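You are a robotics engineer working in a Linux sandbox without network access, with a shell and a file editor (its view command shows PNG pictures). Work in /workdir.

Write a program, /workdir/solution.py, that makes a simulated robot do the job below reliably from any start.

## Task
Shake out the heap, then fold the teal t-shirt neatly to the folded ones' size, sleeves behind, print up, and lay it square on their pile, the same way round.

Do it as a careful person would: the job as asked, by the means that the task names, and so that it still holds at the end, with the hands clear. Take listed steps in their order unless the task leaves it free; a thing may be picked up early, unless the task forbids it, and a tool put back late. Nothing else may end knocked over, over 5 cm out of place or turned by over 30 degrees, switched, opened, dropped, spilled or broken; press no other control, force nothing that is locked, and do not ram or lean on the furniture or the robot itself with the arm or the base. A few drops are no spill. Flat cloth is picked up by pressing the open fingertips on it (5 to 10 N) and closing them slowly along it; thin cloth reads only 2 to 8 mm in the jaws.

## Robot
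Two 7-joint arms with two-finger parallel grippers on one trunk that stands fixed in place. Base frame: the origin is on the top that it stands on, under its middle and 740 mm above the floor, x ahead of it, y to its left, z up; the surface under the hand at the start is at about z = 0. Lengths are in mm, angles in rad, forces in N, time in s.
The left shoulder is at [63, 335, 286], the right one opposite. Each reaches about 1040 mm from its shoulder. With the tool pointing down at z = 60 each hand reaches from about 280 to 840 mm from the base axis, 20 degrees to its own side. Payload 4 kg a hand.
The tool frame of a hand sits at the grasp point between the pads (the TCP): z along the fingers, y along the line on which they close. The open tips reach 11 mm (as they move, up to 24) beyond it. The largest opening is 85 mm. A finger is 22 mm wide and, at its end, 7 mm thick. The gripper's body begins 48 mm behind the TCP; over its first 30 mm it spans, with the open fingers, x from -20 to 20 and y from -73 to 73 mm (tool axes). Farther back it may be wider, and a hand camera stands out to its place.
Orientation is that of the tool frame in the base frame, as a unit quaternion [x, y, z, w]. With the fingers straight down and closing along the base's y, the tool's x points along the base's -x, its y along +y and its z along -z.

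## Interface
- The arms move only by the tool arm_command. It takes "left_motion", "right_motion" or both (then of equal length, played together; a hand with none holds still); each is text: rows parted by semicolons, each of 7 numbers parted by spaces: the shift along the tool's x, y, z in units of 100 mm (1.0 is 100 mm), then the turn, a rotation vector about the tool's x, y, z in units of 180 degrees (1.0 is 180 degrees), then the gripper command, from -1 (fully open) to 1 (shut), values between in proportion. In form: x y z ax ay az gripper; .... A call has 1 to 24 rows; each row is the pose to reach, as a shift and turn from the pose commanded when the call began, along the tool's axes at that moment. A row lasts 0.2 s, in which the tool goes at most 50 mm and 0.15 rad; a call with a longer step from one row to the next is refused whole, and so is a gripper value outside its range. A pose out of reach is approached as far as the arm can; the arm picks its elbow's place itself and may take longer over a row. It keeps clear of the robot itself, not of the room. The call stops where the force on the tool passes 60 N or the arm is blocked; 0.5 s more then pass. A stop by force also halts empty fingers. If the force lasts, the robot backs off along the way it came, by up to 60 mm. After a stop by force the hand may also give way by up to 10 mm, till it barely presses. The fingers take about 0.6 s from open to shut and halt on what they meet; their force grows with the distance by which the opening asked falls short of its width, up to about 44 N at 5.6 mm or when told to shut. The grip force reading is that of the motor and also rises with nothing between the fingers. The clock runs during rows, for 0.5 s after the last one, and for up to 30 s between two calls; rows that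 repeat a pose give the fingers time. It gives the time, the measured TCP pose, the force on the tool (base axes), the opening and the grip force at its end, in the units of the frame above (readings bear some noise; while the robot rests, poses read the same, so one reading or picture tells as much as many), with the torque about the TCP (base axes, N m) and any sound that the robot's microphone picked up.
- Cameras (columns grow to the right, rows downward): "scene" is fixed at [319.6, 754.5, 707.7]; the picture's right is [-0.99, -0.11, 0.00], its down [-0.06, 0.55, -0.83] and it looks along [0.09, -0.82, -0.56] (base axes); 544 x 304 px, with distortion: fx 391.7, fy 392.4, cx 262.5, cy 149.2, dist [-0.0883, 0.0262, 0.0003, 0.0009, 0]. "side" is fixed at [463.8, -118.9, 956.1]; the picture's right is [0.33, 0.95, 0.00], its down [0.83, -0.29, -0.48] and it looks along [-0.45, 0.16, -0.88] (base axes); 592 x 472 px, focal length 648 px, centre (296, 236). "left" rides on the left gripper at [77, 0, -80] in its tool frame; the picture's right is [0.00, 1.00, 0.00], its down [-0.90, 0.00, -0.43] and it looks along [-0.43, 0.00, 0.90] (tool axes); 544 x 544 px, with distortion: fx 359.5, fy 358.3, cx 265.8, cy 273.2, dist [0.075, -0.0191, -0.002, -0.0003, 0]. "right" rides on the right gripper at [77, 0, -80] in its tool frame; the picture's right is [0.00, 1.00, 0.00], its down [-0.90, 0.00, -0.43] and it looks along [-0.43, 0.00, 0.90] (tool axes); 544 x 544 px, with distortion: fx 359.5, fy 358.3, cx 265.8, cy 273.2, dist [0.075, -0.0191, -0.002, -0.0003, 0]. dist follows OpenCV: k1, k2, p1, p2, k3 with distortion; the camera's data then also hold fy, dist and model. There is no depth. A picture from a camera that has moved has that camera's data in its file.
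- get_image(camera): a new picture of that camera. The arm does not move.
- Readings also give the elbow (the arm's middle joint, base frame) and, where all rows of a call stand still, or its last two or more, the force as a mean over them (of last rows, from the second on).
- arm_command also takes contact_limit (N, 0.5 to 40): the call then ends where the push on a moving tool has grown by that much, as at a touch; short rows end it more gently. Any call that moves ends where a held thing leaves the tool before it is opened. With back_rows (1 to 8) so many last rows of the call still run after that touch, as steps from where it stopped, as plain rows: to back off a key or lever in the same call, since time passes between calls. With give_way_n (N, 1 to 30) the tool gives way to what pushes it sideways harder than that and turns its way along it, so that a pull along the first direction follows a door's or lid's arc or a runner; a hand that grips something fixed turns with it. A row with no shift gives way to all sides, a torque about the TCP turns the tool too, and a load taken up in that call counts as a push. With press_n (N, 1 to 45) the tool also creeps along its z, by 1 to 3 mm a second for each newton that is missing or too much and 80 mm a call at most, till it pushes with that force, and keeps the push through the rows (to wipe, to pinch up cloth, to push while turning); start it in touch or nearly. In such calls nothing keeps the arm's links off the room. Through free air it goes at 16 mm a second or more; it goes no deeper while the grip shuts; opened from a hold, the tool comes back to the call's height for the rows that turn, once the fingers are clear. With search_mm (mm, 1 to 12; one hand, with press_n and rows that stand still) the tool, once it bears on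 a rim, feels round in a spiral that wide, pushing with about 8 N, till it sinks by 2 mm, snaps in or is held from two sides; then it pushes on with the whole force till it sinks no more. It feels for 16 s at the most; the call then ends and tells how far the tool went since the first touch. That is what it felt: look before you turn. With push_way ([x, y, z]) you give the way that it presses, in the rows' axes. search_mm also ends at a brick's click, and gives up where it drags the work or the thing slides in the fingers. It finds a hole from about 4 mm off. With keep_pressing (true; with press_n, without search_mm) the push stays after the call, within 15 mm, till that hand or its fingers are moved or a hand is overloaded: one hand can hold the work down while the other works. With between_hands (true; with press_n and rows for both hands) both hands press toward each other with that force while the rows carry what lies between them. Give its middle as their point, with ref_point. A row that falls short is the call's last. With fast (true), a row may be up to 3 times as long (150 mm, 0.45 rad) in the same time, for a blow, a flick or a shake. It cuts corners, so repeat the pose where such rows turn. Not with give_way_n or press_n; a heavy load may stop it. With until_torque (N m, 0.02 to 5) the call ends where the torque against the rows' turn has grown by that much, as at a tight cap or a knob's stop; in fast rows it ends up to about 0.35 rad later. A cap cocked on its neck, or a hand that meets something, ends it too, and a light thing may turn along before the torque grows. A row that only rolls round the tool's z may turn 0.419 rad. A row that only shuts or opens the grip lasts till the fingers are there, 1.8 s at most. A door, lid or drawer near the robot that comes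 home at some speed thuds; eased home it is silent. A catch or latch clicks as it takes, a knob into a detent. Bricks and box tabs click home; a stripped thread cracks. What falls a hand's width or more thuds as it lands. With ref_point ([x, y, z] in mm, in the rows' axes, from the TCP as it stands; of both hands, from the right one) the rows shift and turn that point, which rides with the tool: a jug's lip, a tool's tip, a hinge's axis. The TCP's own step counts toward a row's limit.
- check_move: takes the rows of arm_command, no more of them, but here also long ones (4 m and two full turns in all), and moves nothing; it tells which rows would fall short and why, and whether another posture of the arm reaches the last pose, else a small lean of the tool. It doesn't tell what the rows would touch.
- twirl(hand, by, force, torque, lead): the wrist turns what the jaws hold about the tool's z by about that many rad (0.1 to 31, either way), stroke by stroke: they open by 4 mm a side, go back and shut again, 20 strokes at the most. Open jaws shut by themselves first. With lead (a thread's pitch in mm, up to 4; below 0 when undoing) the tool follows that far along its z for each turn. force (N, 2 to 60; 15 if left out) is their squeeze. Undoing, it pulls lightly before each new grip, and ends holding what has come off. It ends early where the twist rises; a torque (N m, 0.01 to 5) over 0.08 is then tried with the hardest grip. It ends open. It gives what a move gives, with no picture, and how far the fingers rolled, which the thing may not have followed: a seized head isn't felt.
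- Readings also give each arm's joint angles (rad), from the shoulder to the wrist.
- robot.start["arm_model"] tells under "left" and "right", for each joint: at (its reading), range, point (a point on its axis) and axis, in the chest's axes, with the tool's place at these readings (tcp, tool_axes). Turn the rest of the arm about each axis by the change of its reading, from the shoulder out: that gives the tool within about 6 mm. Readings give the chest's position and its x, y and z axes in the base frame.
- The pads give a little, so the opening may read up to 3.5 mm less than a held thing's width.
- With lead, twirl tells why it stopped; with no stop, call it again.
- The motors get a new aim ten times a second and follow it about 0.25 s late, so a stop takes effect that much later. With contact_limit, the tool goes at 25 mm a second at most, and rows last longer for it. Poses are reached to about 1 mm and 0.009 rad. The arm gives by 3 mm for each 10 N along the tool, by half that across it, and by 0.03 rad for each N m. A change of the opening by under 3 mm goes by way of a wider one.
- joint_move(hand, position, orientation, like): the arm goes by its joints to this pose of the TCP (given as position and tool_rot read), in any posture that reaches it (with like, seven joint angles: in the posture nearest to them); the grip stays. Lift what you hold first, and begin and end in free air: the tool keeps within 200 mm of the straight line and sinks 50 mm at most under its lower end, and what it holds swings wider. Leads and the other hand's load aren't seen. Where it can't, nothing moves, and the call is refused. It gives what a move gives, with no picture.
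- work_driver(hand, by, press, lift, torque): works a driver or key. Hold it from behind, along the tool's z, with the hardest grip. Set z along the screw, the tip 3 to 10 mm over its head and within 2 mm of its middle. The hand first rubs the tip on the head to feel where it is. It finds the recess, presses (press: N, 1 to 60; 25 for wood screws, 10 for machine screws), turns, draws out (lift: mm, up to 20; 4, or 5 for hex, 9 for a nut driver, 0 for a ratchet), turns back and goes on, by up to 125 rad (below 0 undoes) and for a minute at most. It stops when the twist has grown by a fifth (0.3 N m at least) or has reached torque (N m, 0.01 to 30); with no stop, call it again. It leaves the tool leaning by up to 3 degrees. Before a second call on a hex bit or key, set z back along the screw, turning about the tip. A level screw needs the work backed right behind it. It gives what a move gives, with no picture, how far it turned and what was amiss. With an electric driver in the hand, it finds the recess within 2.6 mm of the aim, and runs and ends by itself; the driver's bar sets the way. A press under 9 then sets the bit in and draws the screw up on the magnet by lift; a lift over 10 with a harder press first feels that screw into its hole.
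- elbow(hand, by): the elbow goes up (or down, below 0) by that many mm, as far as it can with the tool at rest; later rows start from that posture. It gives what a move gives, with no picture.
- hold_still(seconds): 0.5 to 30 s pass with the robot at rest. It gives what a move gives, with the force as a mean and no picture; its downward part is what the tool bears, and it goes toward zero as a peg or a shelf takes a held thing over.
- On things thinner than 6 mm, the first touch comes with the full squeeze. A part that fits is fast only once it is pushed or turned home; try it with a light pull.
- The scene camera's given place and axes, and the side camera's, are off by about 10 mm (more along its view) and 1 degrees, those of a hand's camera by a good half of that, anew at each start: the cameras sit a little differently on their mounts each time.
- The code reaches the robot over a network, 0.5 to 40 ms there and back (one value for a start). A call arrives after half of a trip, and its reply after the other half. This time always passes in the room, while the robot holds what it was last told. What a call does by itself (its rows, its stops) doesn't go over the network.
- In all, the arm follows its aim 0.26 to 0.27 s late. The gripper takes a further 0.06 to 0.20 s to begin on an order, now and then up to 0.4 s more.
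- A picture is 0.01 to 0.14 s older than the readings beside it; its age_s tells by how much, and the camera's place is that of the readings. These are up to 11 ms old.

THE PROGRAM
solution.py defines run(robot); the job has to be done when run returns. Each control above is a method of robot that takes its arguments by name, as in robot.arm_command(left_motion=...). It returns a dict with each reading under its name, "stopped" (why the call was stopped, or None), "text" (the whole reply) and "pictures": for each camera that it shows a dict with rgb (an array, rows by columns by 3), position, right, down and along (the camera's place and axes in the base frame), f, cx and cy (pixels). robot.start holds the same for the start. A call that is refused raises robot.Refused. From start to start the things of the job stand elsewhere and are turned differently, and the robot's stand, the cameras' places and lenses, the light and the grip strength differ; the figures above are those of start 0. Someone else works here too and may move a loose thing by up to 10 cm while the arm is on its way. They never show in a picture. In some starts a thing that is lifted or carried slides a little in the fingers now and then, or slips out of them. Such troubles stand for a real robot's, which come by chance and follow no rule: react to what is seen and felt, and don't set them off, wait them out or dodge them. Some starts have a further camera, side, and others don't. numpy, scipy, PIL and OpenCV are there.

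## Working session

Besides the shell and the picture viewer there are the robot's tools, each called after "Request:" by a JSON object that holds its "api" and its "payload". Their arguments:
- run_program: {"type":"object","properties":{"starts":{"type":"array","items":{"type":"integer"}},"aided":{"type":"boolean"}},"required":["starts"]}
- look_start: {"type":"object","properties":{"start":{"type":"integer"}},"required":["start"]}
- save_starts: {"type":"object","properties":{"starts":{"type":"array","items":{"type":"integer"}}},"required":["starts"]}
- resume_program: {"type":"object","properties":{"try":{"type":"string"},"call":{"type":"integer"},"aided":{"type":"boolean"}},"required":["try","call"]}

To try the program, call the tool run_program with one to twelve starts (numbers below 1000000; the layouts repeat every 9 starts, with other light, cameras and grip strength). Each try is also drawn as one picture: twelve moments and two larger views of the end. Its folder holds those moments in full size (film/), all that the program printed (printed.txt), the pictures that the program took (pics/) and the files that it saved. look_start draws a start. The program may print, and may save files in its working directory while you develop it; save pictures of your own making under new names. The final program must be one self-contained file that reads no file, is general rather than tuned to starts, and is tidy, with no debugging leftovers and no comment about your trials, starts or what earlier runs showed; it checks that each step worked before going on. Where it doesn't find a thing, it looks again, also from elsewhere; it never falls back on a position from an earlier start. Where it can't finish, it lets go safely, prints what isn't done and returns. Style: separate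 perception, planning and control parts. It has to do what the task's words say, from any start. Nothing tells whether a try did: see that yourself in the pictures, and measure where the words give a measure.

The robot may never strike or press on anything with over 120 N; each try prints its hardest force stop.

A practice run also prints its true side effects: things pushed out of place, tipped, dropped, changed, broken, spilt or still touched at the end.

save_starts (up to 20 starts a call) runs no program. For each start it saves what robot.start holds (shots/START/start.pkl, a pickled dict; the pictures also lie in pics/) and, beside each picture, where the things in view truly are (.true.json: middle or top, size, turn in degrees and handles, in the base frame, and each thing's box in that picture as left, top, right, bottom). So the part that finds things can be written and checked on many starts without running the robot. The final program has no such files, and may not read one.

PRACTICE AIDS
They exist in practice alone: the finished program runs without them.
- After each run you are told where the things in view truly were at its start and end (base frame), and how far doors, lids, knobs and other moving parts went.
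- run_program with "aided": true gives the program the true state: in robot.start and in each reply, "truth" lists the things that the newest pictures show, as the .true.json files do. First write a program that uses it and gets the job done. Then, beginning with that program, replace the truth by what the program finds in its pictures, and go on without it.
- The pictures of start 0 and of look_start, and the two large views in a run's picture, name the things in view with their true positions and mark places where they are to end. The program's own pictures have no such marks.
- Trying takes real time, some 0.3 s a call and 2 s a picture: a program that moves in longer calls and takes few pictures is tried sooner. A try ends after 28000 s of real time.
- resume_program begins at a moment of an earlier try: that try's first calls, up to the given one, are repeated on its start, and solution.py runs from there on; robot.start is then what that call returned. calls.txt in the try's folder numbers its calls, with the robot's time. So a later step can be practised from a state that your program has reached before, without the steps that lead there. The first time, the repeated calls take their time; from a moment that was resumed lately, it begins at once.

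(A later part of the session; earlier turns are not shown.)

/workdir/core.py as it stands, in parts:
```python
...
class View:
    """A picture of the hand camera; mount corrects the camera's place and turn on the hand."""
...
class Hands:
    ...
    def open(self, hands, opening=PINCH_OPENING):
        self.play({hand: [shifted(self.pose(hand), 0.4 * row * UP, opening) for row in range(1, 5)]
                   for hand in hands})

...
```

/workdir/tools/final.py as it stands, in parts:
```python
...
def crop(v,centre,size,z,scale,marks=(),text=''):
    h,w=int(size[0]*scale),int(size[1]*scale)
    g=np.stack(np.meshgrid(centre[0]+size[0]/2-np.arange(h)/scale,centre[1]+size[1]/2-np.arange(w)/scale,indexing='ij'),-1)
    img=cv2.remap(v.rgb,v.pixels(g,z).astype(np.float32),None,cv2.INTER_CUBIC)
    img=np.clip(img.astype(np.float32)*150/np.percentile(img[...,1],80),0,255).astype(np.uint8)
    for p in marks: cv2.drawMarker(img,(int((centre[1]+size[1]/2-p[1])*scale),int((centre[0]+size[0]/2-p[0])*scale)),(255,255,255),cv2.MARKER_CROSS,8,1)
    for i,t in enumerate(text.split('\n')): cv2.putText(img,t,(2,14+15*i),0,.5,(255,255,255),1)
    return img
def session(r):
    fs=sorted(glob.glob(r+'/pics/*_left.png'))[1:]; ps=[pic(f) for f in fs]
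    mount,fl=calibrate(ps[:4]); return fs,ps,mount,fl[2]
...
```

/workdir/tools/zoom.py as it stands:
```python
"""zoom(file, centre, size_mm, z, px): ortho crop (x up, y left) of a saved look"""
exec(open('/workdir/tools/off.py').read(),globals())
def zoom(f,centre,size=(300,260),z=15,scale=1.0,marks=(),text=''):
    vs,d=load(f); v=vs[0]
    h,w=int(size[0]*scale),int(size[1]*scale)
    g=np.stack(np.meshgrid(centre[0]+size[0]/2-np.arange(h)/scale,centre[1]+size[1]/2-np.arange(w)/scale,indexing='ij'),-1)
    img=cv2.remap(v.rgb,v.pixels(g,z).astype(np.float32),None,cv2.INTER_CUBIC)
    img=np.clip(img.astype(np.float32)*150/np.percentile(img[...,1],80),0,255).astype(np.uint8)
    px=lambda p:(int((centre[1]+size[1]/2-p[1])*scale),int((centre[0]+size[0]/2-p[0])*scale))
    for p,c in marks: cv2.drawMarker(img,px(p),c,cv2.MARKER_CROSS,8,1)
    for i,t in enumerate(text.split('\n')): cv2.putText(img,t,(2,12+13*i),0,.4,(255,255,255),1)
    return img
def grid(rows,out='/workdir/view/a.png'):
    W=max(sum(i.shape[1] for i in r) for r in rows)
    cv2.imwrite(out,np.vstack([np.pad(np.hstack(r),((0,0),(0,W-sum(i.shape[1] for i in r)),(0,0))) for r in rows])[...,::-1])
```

Request:
{"api": "run_program", "payload": {"starts": [200,201,202,203,204,205,206,207,208,209,210,211]}}

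```text
start 200: the program ran to its end; ended at 459 s after 206 calls; force stops 0; side effects: none; picture: runs/044_start200/film.png
truly, at the start (base frame, mm): teal t-shirt middle [204.0, 22.0, 32.0], its own corners (two of the hem, then the upper outer ends) [[200.0, 101.0, 1.0], [209.0, 29.0, 1.0], [106.0, -27.0, 1.0], [281.0, 77.0, 1.0]], the middle of its top edge [182.0, -62.0, 5.0], 20% lying open; shirt basket middle [372.0, -285.0, 25.0], turned 166.0 degrees
truly, at the end (base frame, mm): teal t-shirt middle [181.0, 532.0, 55.0], its own corners (two of the hem, then the upper outer ends) [[248.0, 587.0, 56.0], [261.0, 542.0, 47.0], [227.0, 474.0, 51.0], [226.0, 527.0, 57.0]], the middle of its top edge [271.0, 593.0, 43.0], 26% lying open; shirt basket middle [372.0, -285.0, 25.0], turned 166.0 degrees; folded yellow t-shirt middle [184.0, 536.0, 31.0], turned -62.0 degrees; folded pink t-shirt middle [181.0, 534.0, 10.0], turned -65.0 degrees

start 201: the program ran to its end; ended at 666 s after 268 calls; force stops 0; side effects: none; picture: runs/044_start201/film.png
truly, at the start (base frame, mm): teal t-shirt middle [186.0, 28.0, 32.0], its own corners (two of the hem, then the upper outer ends) [[190.0, -51.0, 1.0], [181.0, 21.0, 1.0], [284.0, 78.0, 1.0], [109.0, -27.0, 1.0]], the middle of its top edge [208.0, 112.0, 5.0], 20% lying open; shirt basket middle [342.0, -279.0, 25.0], turned 168.0 degrees
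truly, at the end (base frame, mm): teal t-shirt middle [125.0, 536.0, 55.0], its own corners (two of the hem, then the upper outer ends) [[207.0, 593.0, 47.0], [229.0, 558.0, 50.0], [125.0, 554.0, 49.0], [165.0, 532.0, 60.0]], the middle of its top edge [224.0, 581.0, 50.0], 26% lying open; shirt basket middle [342.0, -279.0, 25.0], turned 168.0 degrees; folded yellow t-shirt middle [128.0, 533.0, 31.0], turned -70.0 degrees

start 202: the program ran to its end; ended at 442 s after 199 calls; force stops 0; side effects: none; picture: runs/044_start202/film.png
truly, at the start (base frame, mm): teal t-shirt middle [186.0, 28.0, 32.0], its own corners (two of the hem, then the upper outer ends) [[190.0, -51.0, 1.0], [181.0, 21.0, 1.0], [284.0, 78.0, 1.0], [109.0, -27.0, 1.0]], the middle of its top edge [208.0, 112.0, 5.0], 20% lying open; shirt basket middle [344.0, -294.0, 25.0], turned 173.0 degrees
truly, at the end (base frame, mm): teal t-shirt middle [136.0, 513.0, 56.0], its own corners (two of the hem, then the upper outer ends) [[200.0, 573.0, 48.0], [219.0, 528.0, 52.0], [145.0, 424.0, 49.0], [171.0, 507.0, 58.0]], the middle of its top edge [255.0, 525.0, 45.0], 27% lying open; shirt basket middle [344.0, -294.0, 25.0], turned 173.0 degrees; folded yellow t-shirt middle [143.0, 522.0, 31.0], turned -75.0 degrees

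start 203: the program ran to its end; ended at 385 s after 168 calls; force stops 0; side effects: none; picture: runs/044_start203/film.png
truly, at the start (base frame, mm): teal t-shirt middle [186.0, 28.0, 32.0], its own corners (two of the hem, then the upper outer ends) [[190.0, -51.0, 1.0], [181.0, 21.0, 1.0], [284.0, 78.0, 1.0], [109.0, -27.0, 1.0]], the middle of its top edge [208.0, 112.0, 5.0], 20% lying open; shirt basket middle [379.0, -313.0, 25.0], turned -176.0 degrees
truly, at the end (base frame, mm): teal t-shirt middle [115.0, 533.0, 56.0], its own corners (two of the hem, then the upper outer ends) [[181.0, 586.0, 57.0], [201.0, 495.0, 55.0], [150.0, 497.0, 61.0], [107.0, 593.0, 51.0]], the middle of its top edge [216.0, 571.0, 43.0], 27% lying open; shirt basket middle [379.0, -313.0, 25.0], turned -176.0 degrees; folded yellow t-shirt middle [117.0, 516.0, 31.0], turned -77.0 degrees; folded pink t-shirt middle [116.0, 525.0, 10.0], turned -79.0 degrees

start 204: the program ran to its end; ended at 305 s after 144 calls; force stops 0; side effects: none; picture: runs/044_start204/film.png
truly, at the start (base frame, mm): teal t-shirt middle [204.0, 22.0, 32.0], its own corners (two of the hem, then the upper outer ends) [[200.0, 101.0, 1.0], [209.0, 29.0, 1.0], [106.0, -27.0, 1.0], [281.0, 77.0, 1.0]], the middle of its top edge [182.0, -62.0, 5.0], 20% lying open; shirt basket middle [338.0, -311.0, 25.0], turned 179.0 degrees
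truly, at the end (base frame, mm): teal t-shirt middle [150.0, 531.0, 55.0], its own corners (two of the hem, then the upper outer ends) [[223.0, 585.0, 49.0], [246.0, 506.0, 51.0], [173.0, 499.0, 51.0], [206.0, 520.0, 66.0]], the middle of its top edge [255.0, 573.0, 43.0], 27% lying open; shirt basket middle [338.0, -311.0, 25.0], turned 179.0 degrees; folded yellow t-shirt middle [156.0, 531.0, 31.0], turned -75.0 degrees; folded pink t-shirt middle [155.0, 540.0, 10.0], turned -78.0 degrees

start 205: the program ran to its end; ended at 545 s after 227 calls; force stops 0; side effects: none; picture: runs/044_start205/film.png
truly, at the start (base frame, mm): teal t-shirt middle [186.0, 28.0, 32.0], its own corners (two of the hem, then the upper outer ends) [[190.0, -51.0, 1.0], [181.0, 21.0, 1.0], [284.0, 77.0, 1.0], [109.0, -27.0, 1.0]], the middle of its top edge [208.0, 112.0, 5.0], 20% lying open; shirt basket middle [374.0, -313.0, 25.0], turned -177.0 degrees; folded yellow t-shirt middle [159.0, 522.0, 31.0], turned -83.0 degrees; folded pink t-shirt middle [160.0, 530.0, 10.0], turned -86.0 degrees
truly, at the end (base frame, mm): teal t-shirt middle [162.0, 535.0, 55.0], its own corners (two of the hem, then the upper outer ends) [[246.0, 548.0, 56.0], [251.0, 504.0, 50.0], [192.0, 479.0, 60.0], [163.0, 591.0, 50.0]], the middle of its top edge [266.0, 585.0, 43.0], 28% lying open; shirt basket middle [374.0, -313.0, 25.0], turned -177.0 degrees; folded yellow t-shirt middle [159.0, 523.0, 31.0], turned -83.0 degrees; folded pink t-shirt middle [160.0, 530.0, 10.0], turned -86.0 degrees

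start 206: the program ran to its end; ended at 415 s after 187 calls; force stops 0; side effects: none; picture: runs/044_start206/film.png
truly, at the start (base frame, mm): teal t-shirt middle [204.0, 22.0, 32.0], its own corners (two of the hem, then the upper outer ends) [[200.0, 101.0, 1.0], [209.0, 29.0, 1.0], [106.0, -27.0, 1.0], [281.0, 77.0, 1.0]], the middle of its top edge [182.0, -62.0, 5.0], 20% lying open; shirt basket middle [337.0, -283.0, 25.0], turned 173.0 degrees
truly, at the end (base frame, mm): teal t-shirt middle [135.0, 529.0, 54.0], its own corners (two of the hem, then the upper outer ends) [[205.0, 570.0, 51.0], [228.0, 511.0, 54.0], [126.0, 434.0, 53.0], [195.0, 512.0, 49.0]], the middle of its top edge [253.0, 536.0, 43.0], 29% lying open; shirt basket middle [337.0, -283.0, 25.0], turned 173.0 degrees; folded yellow t-shirt middle [151.0, 541.0, 31.0], turned -80.0 degrees; folded pink t-shirt middle [150.0, 550.0, 10.0], turned -83.0 degrees

start 207: the program ran to its end; ended at 401 s after 172 calls; force stops 0; side effects: none; picture: runs/044_start207/film.png
truly, at the start (base frame, mm): teal t-shirt middle [204.0, 22.0, 32.0], its own corners (two of the hem, then the upper outer ends) [[200.0, 101.0, 1.0], [209.0, 29.0, 1.0], [106.0, -27.0, 1.0], [281.0, 77.0, 1.0]], the middle of its top edge [182.0, -62.0, 5.0], 20% lying open; shirt basket middle [361.0, -305.0, 25.0], turned 178.0 degrees
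truly, at the end (base frame, mm): teal t-shirt middle [161.0, 529.0, 54.0], its own corners (two of the hem, then the upper outer ends) [[232.0, 567.0, 57.0], [246.0, 527.0, 56.0], [165.0, 475.0, 52.0], [225.0, 549.0, 52.0]], the middle of its top edge [271.0, 558.0, 43.0], 28% lying open; shirt basket middle [361.0, -305.0, 25.0], turned 178.0 degrees; folded yellow t-shirt middle [174.0, 534.0, 31.0], turned -70.0 degrees; folded pink t-shirt middle [172.0, 540.0, 10.0], turned -73.0 degrees

start 208: the program ran to its end; ended at 450 s after 203 calls; force stops 0; side effects: none; picture: runs/044_start208/film.png
truly, at the start (base frame, mm): teal t-shirt middle [204.0, 22.0, 32.0], its own corners (two of the hem, then the upper outer ends) [[200.0, 101.0, 1.0], [209.0, 29.0, 1.0], [106.0, -27.0, 1.0], [281.0, 77.0, 1.0]], the middle of its top edge [182.0, -62.0, 5.0], 20% lying open; shirt basket middle [394.0, -295.0, 25.0], turned -169.0 degrees
truly, at the end (base frame, mm): teal t-shirt middle [182.0, 528.0, 56.0], its own corners (two of the hem, then the upper outer ends) [[262.0, 578.0, 56.0], [259.0, 529.0, 56.0], [201.0, 477.0, 57.0], [189.0, 601.0, 53.0]], the middle of its top edge [299.0, 528.0, 44.0], 27% lying open; shirt basket middle [394.0, -295.0, 25.0], turned -169.0 degrees; folded yellow t-shirt middle [203.0, 530.0, 31.0], turned -80.0 degrees; folded pink t-shirt middle [203.0, 539.0, 10.0], turned -83.0 degrees

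start 209: the program ran to its end; ended at 412 s after 188 calls; force stops 0; side effects: none; picture: runs/044_start209/film.png
truly, at the start (base frame, mm): teal t-shirt middle [204.0, 22.0, 32.0], its own corners (two of the hem, then the upper outer ends) [[200.0, 101.0, 1.0], [209.0, 29.0, 1.0], [106.0, -27.0, 1.0], [281.0, 77.0, 1.0]], the middle of its top edge [182.0, -62.0, 5.0], 20% lying open; shirt basket middle [372.0, -285.0, 25.0], turned 166.0 degrees
truly, at the end (base frame, mm): teal t-shirt middle [178.0, 530.0, 54.0], its own corners (two of the hem, then the upper outer ends) [[240.0, 614.0, 54.0], [271.0, 563.0, 44.0], [229.0, 459.0, 48.0], [238.0, 550.0, 50.0]], the middle of its top edge [282.0, 569.0, 54.0], 28% lying open; shirt basket middle [372.0, -285.0, 25.0], turned 166.0 degrees; folded yellow t-shirt middle [185.0, 536.0, 31.0], turned -63.0 degrees; folded pink t-shirt middle [181.0, 534.0, 10.0], turned -65.0 degrees

start 210: the program ran to its end; ended at 478 s after 221 calls; force stops 0; side effects: none; picture: runs/044_start210/film.png
truly, at the start (base frame, mm): teal t-shirt middle [186.0, 28.0, 32.0], its own corners (two of the hem, then the upper outer ends) [[190.0, -51.0, 1.0], [181.0, 21.0, 1.0], [284.0, 78.0, 1.0], [109.0, -27.0, 1.0]], the middle of its top edge [208.0, 112.0, 5.0], 20% lying open; shirt basket middle [342.0, -279.0, 25.0], turned 168.0 degrees
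truly, at the end (base frame, mm): teal t-shirt middle [119.0, 537.0, 55.0], its own corners (two of the hem, then the upper outer ends) [[160.0, 594.0, 51.0], [200.0, 522.0, 48.0], [152.0, 526.0, 57.0], [140.0, 539.0, 63.0]], the middle of its top edge [239.0, 588.0, 36.0], 30% lying open; shirt basket middle [343.0, -280.0, 25.0], turned 168.0 degrees; folded yellow t-shirt middle [128.0, 533.0, 31.0], turned -70.0 degrees; folded pink t-shirt middle [126.0, 538.0, 10.0], turned -73.0 degrees

start 211: the program ran to its end; ended at 1050 s after 474 calls; force stops 0; side effects: none; picture: runs/044_start211/film.png
truly, at the start (base frame, mm): teal t-shirt middle [186.0, 28.0, 32.0], its own corners (two of the hem, then the upper outer ends) [[190.0, -51.0, 1.0], [181.0, 21.0, 1.0], [284.0, 77.0, 1.0], [109.0, -27.0, 1.0]], the middle of its top edge [208.0, 112.0, 5.0], 20% lying open; shirt basket middle [344.0, -294.0, 25.0], turned 173.0 degrees
truly, at the end (base frame, mm): teal t-shirt middle [151.0, 532.0, 57.0], its own corners (two of the hem, then the upper outer ends) [[234.0, 573.0, 50.0], [230.0, 518.0, 65.0], [173.0, 580.0, 51.0], [208.0, 514.0, 70.0]], the middle of its top edge [237.0, 571.0, 53.0], 25% lying open; shirt basket middle [344.0, -294.0, 25.0], turned 173.0 degrees; folded yellow t-shirt middle [143.0, 522.0, 31.0], turned -75.0 degrees; folded pink t-shirt middle [142.0, 531.0, 10.0], turned -77.0 degrees
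```

```bash
cd /workdir; cmp solution.py old/solution_v7.py && echo same; for r in runs/044_*; do echo "$r printed: $(cat $r/printed.txt)"; done; python3 tools/final.py 044
```

```text
same
runs/044_start200 printed: 
runs/044_start201 printed: 
runs/044_start202 printed: 
runs/044_start203 printed: 
runs/044_start204 printed: 
runs/044_start205 printed: 
runs/044_start206 printed: 
runs/044_start207 printed: 
runs/044_start208 printed: 
runs/044_start209 printed: 
runs/044_start210 printed: 
runs/044_start211 printed: 
044_start200 pile 214x173 moved 1 teal 212x173 off 3 mm 2.7 deg fill 0.97 pleat 256 bare 0.00 flower 3480 pics 20
044_start201 pile 215x173 moved 0 teal 208x176 off 9 mm 4.8 deg fill 0.99 pleat 1760 bare 0.00 flower 3308 pics 22
044_start202 pile 220x177 moved 2 teal 225x185 off 7 mm -3.6 deg fill 0.94 pleat 852 bare 0.01 flower 3556 pics 19
044_start203 pile 215x175 moved 1 teal 211x174 off 16 mm 5.4 deg fill 0.98 pleat 704 bare 0.01 flower 3644 pics 17
044_start204 pile 216x174 moved 1 teal 213x184 off 5 mm 2.3 deg fill 0.95 pleat 320 bare 0.00 flower 3548 pics 16
044_start205 pile 217x175 moved 1 teal 219x186 off 18 mm 3.9 deg fill 0.94 pleat 348 bare 0.00 flower 3728 pics 20
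044_start206 pile 217x175 moved 0 teal 221x188 off 8 mm -2.8 deg fill 0.98 pleat 428 bare 0.00 flower 3456 pics 19
044_start207 pile 217x175 moved 1 teal 220x187 off 6 mm -0.2 deg fill 0.97 pleat 280 bare 0.00 flower 3752 pics 18
044_start208 pile 217x174 moved 1 teal 215x185 off 9 mm -2.1 deg fill 0.96 pleat 932 bare 0.01 flower 3536 pics 19
044_start209 pile 215x175 moved 0 teal 211x189 off 1 mm 0.5 deg fill 0.95 pleat 516 bare 0.00 flower 3456 pics 19
044_start210 pile 218x176 moved 0 teal 234x193 off 11 mm 3.5 deg fill 0.95 pleat 436 bare 0.00 flower 3512 pics 21
044_start211 pile 212x172 moved 2 teal 201x167 off 15 mm 4.1 deg fill 0.99 pleat 380 bare 0.02 flower 3320 pics 35
```

View /workdir/view/a.png

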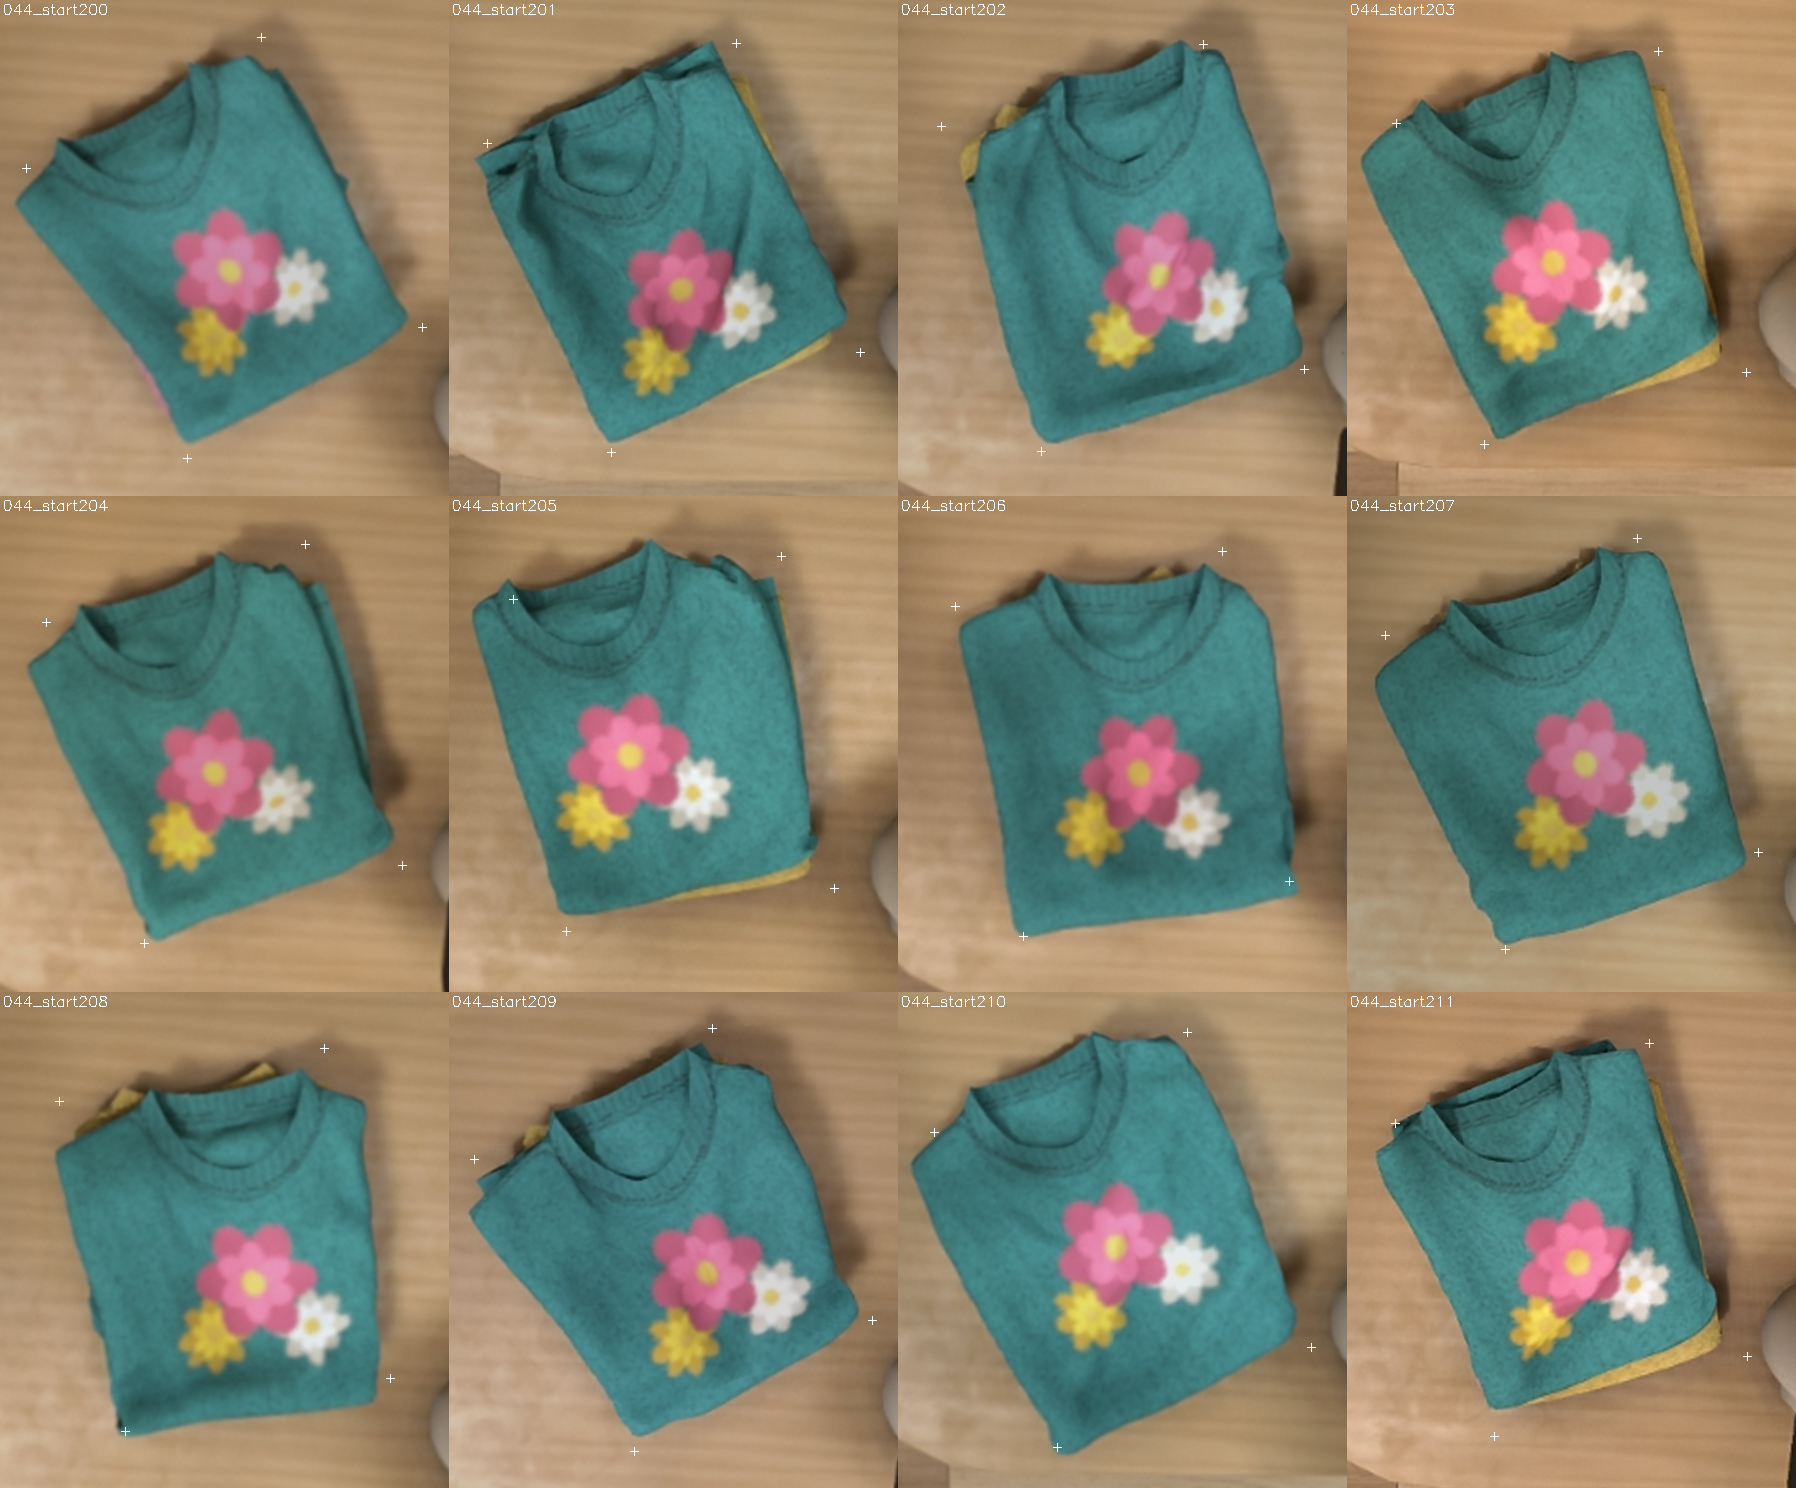

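```bash
cd /workdir && cat > /tmp/seq.py <<'EOF'
exec(open('/workdir/tools/final.py').read().split("if __name__")[0])
def strip(n,scale):
    r='/workdir/runs/044_start%d'%n; fs,ps,mount,top=session(r); row=[]
    for f,p in list(zip(fs,ps))[5:-2]:
        c=(380,100) if p['position'][1]<400 else (200,450)
        row.append(crop(View(p,mount),c,(640,640),3,scale,[],'%d:%s'%(n,f[-12:-9])))
    return row
rows=[]
for n in (211,201): 
    a=strip(n,0.35); rows+=[a[i:i+8] for i in range(0,len(a),8)]
grid(rows,'/workdir/view/b.png')
grid([strip(n,0.215) for n in (200,202,203,204,205,206,207,208,209,210)],'/workdir/view/c.png')
EOF
python3 /tmp/seq.py
```

```text
(no output)
```

View /workdir/view/b.png

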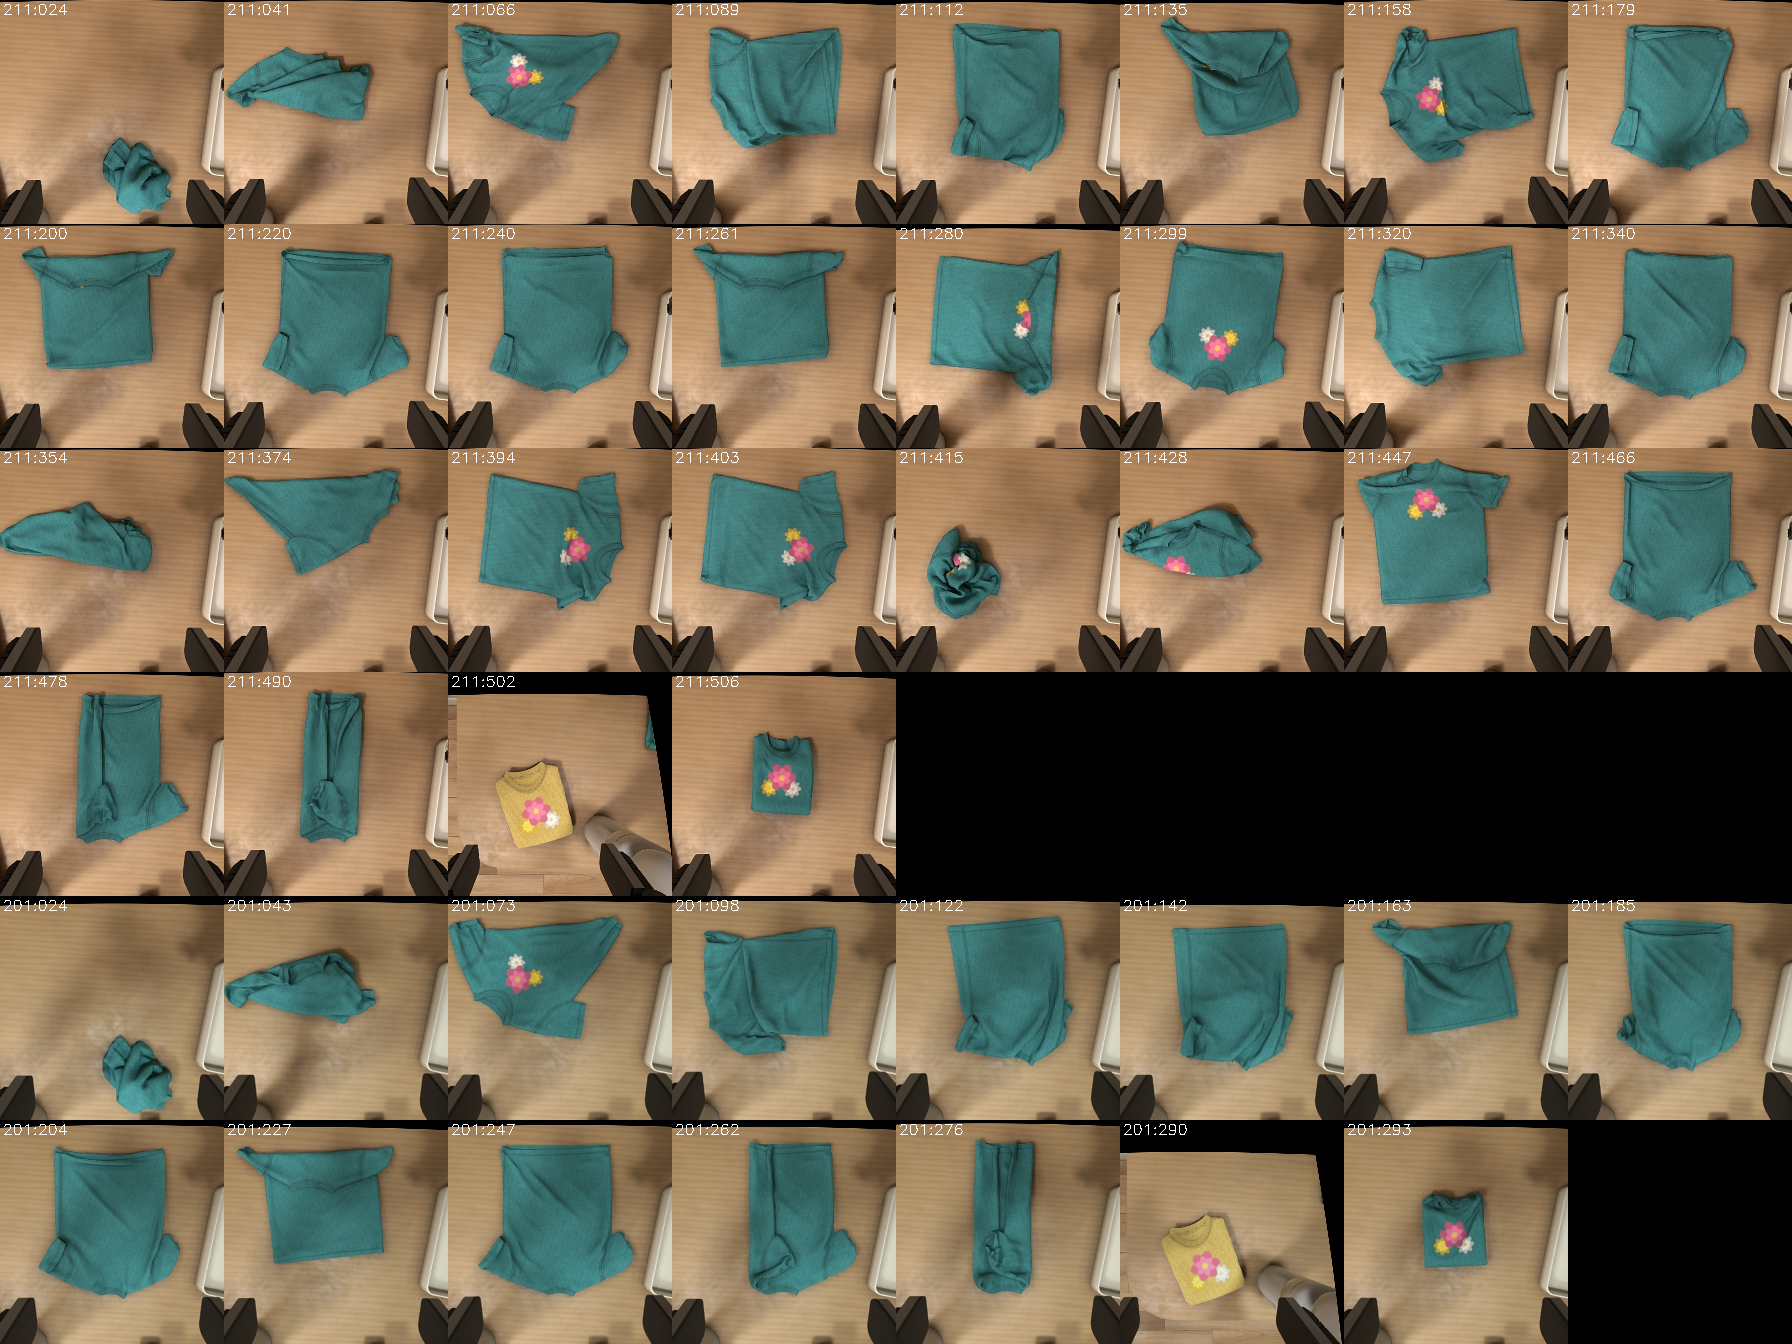

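View /workdir/view/c.png

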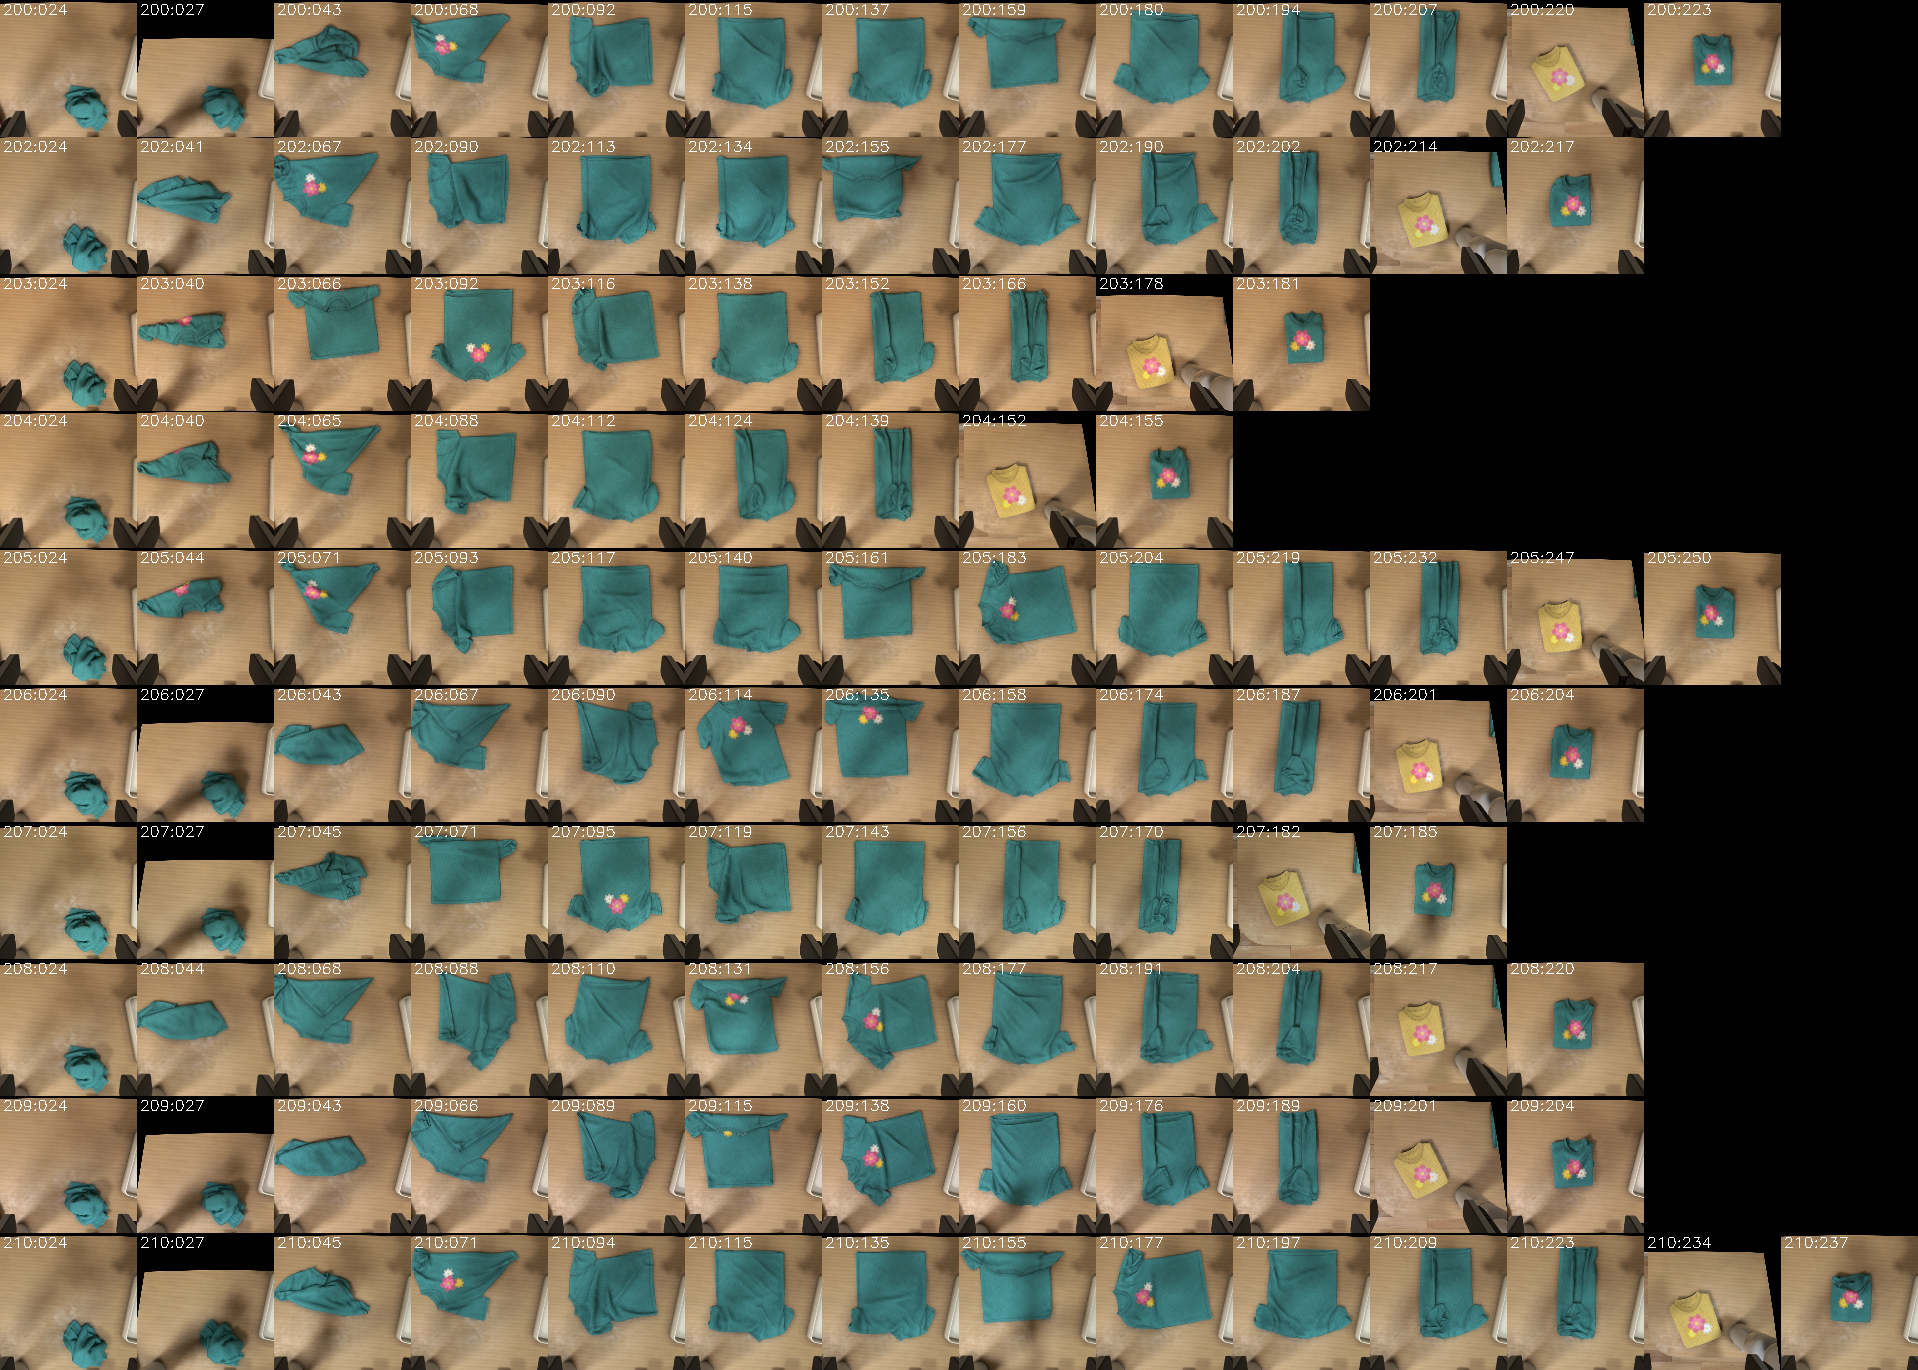

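```bash
cd /workdir && for r in runs/043_* runs/044_*; do cmp -s solution.py $r/solution.py || echo "differs: $r"; done; echo checked; grep -nE "^import|^from|print\(|^# -" solution.py; grep -niE "truth|pickle|imwrite|debug|todo|trial" solution.py
```

```text
checked
7:import contextlib
8:import functools
9:import itertools
10:import re
11:from dataclasses import dataclass
13:import cv2
14:import numpy as np
15:from scipy import ndimage, optimize
16:from scipy.spatial.transform import Rotation
50:# ------------------------------------------------------------------ perception: pictures
236:# ------------------------------------------------------------------ perception: the shirt
436:# ------------------------------------------------------------------ planning: arms
621:# ------------------------------------------------------------------ planning: moves
823:# ------------------------------------------------------------------ planning: where to take hold
968:# ------------------------------------------------------------------ control
1150:# ------------------------------------------------------------------ the job
1409:        print("Not done: the teal t-shirt does not lie folded on the pile;", trouble)
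```

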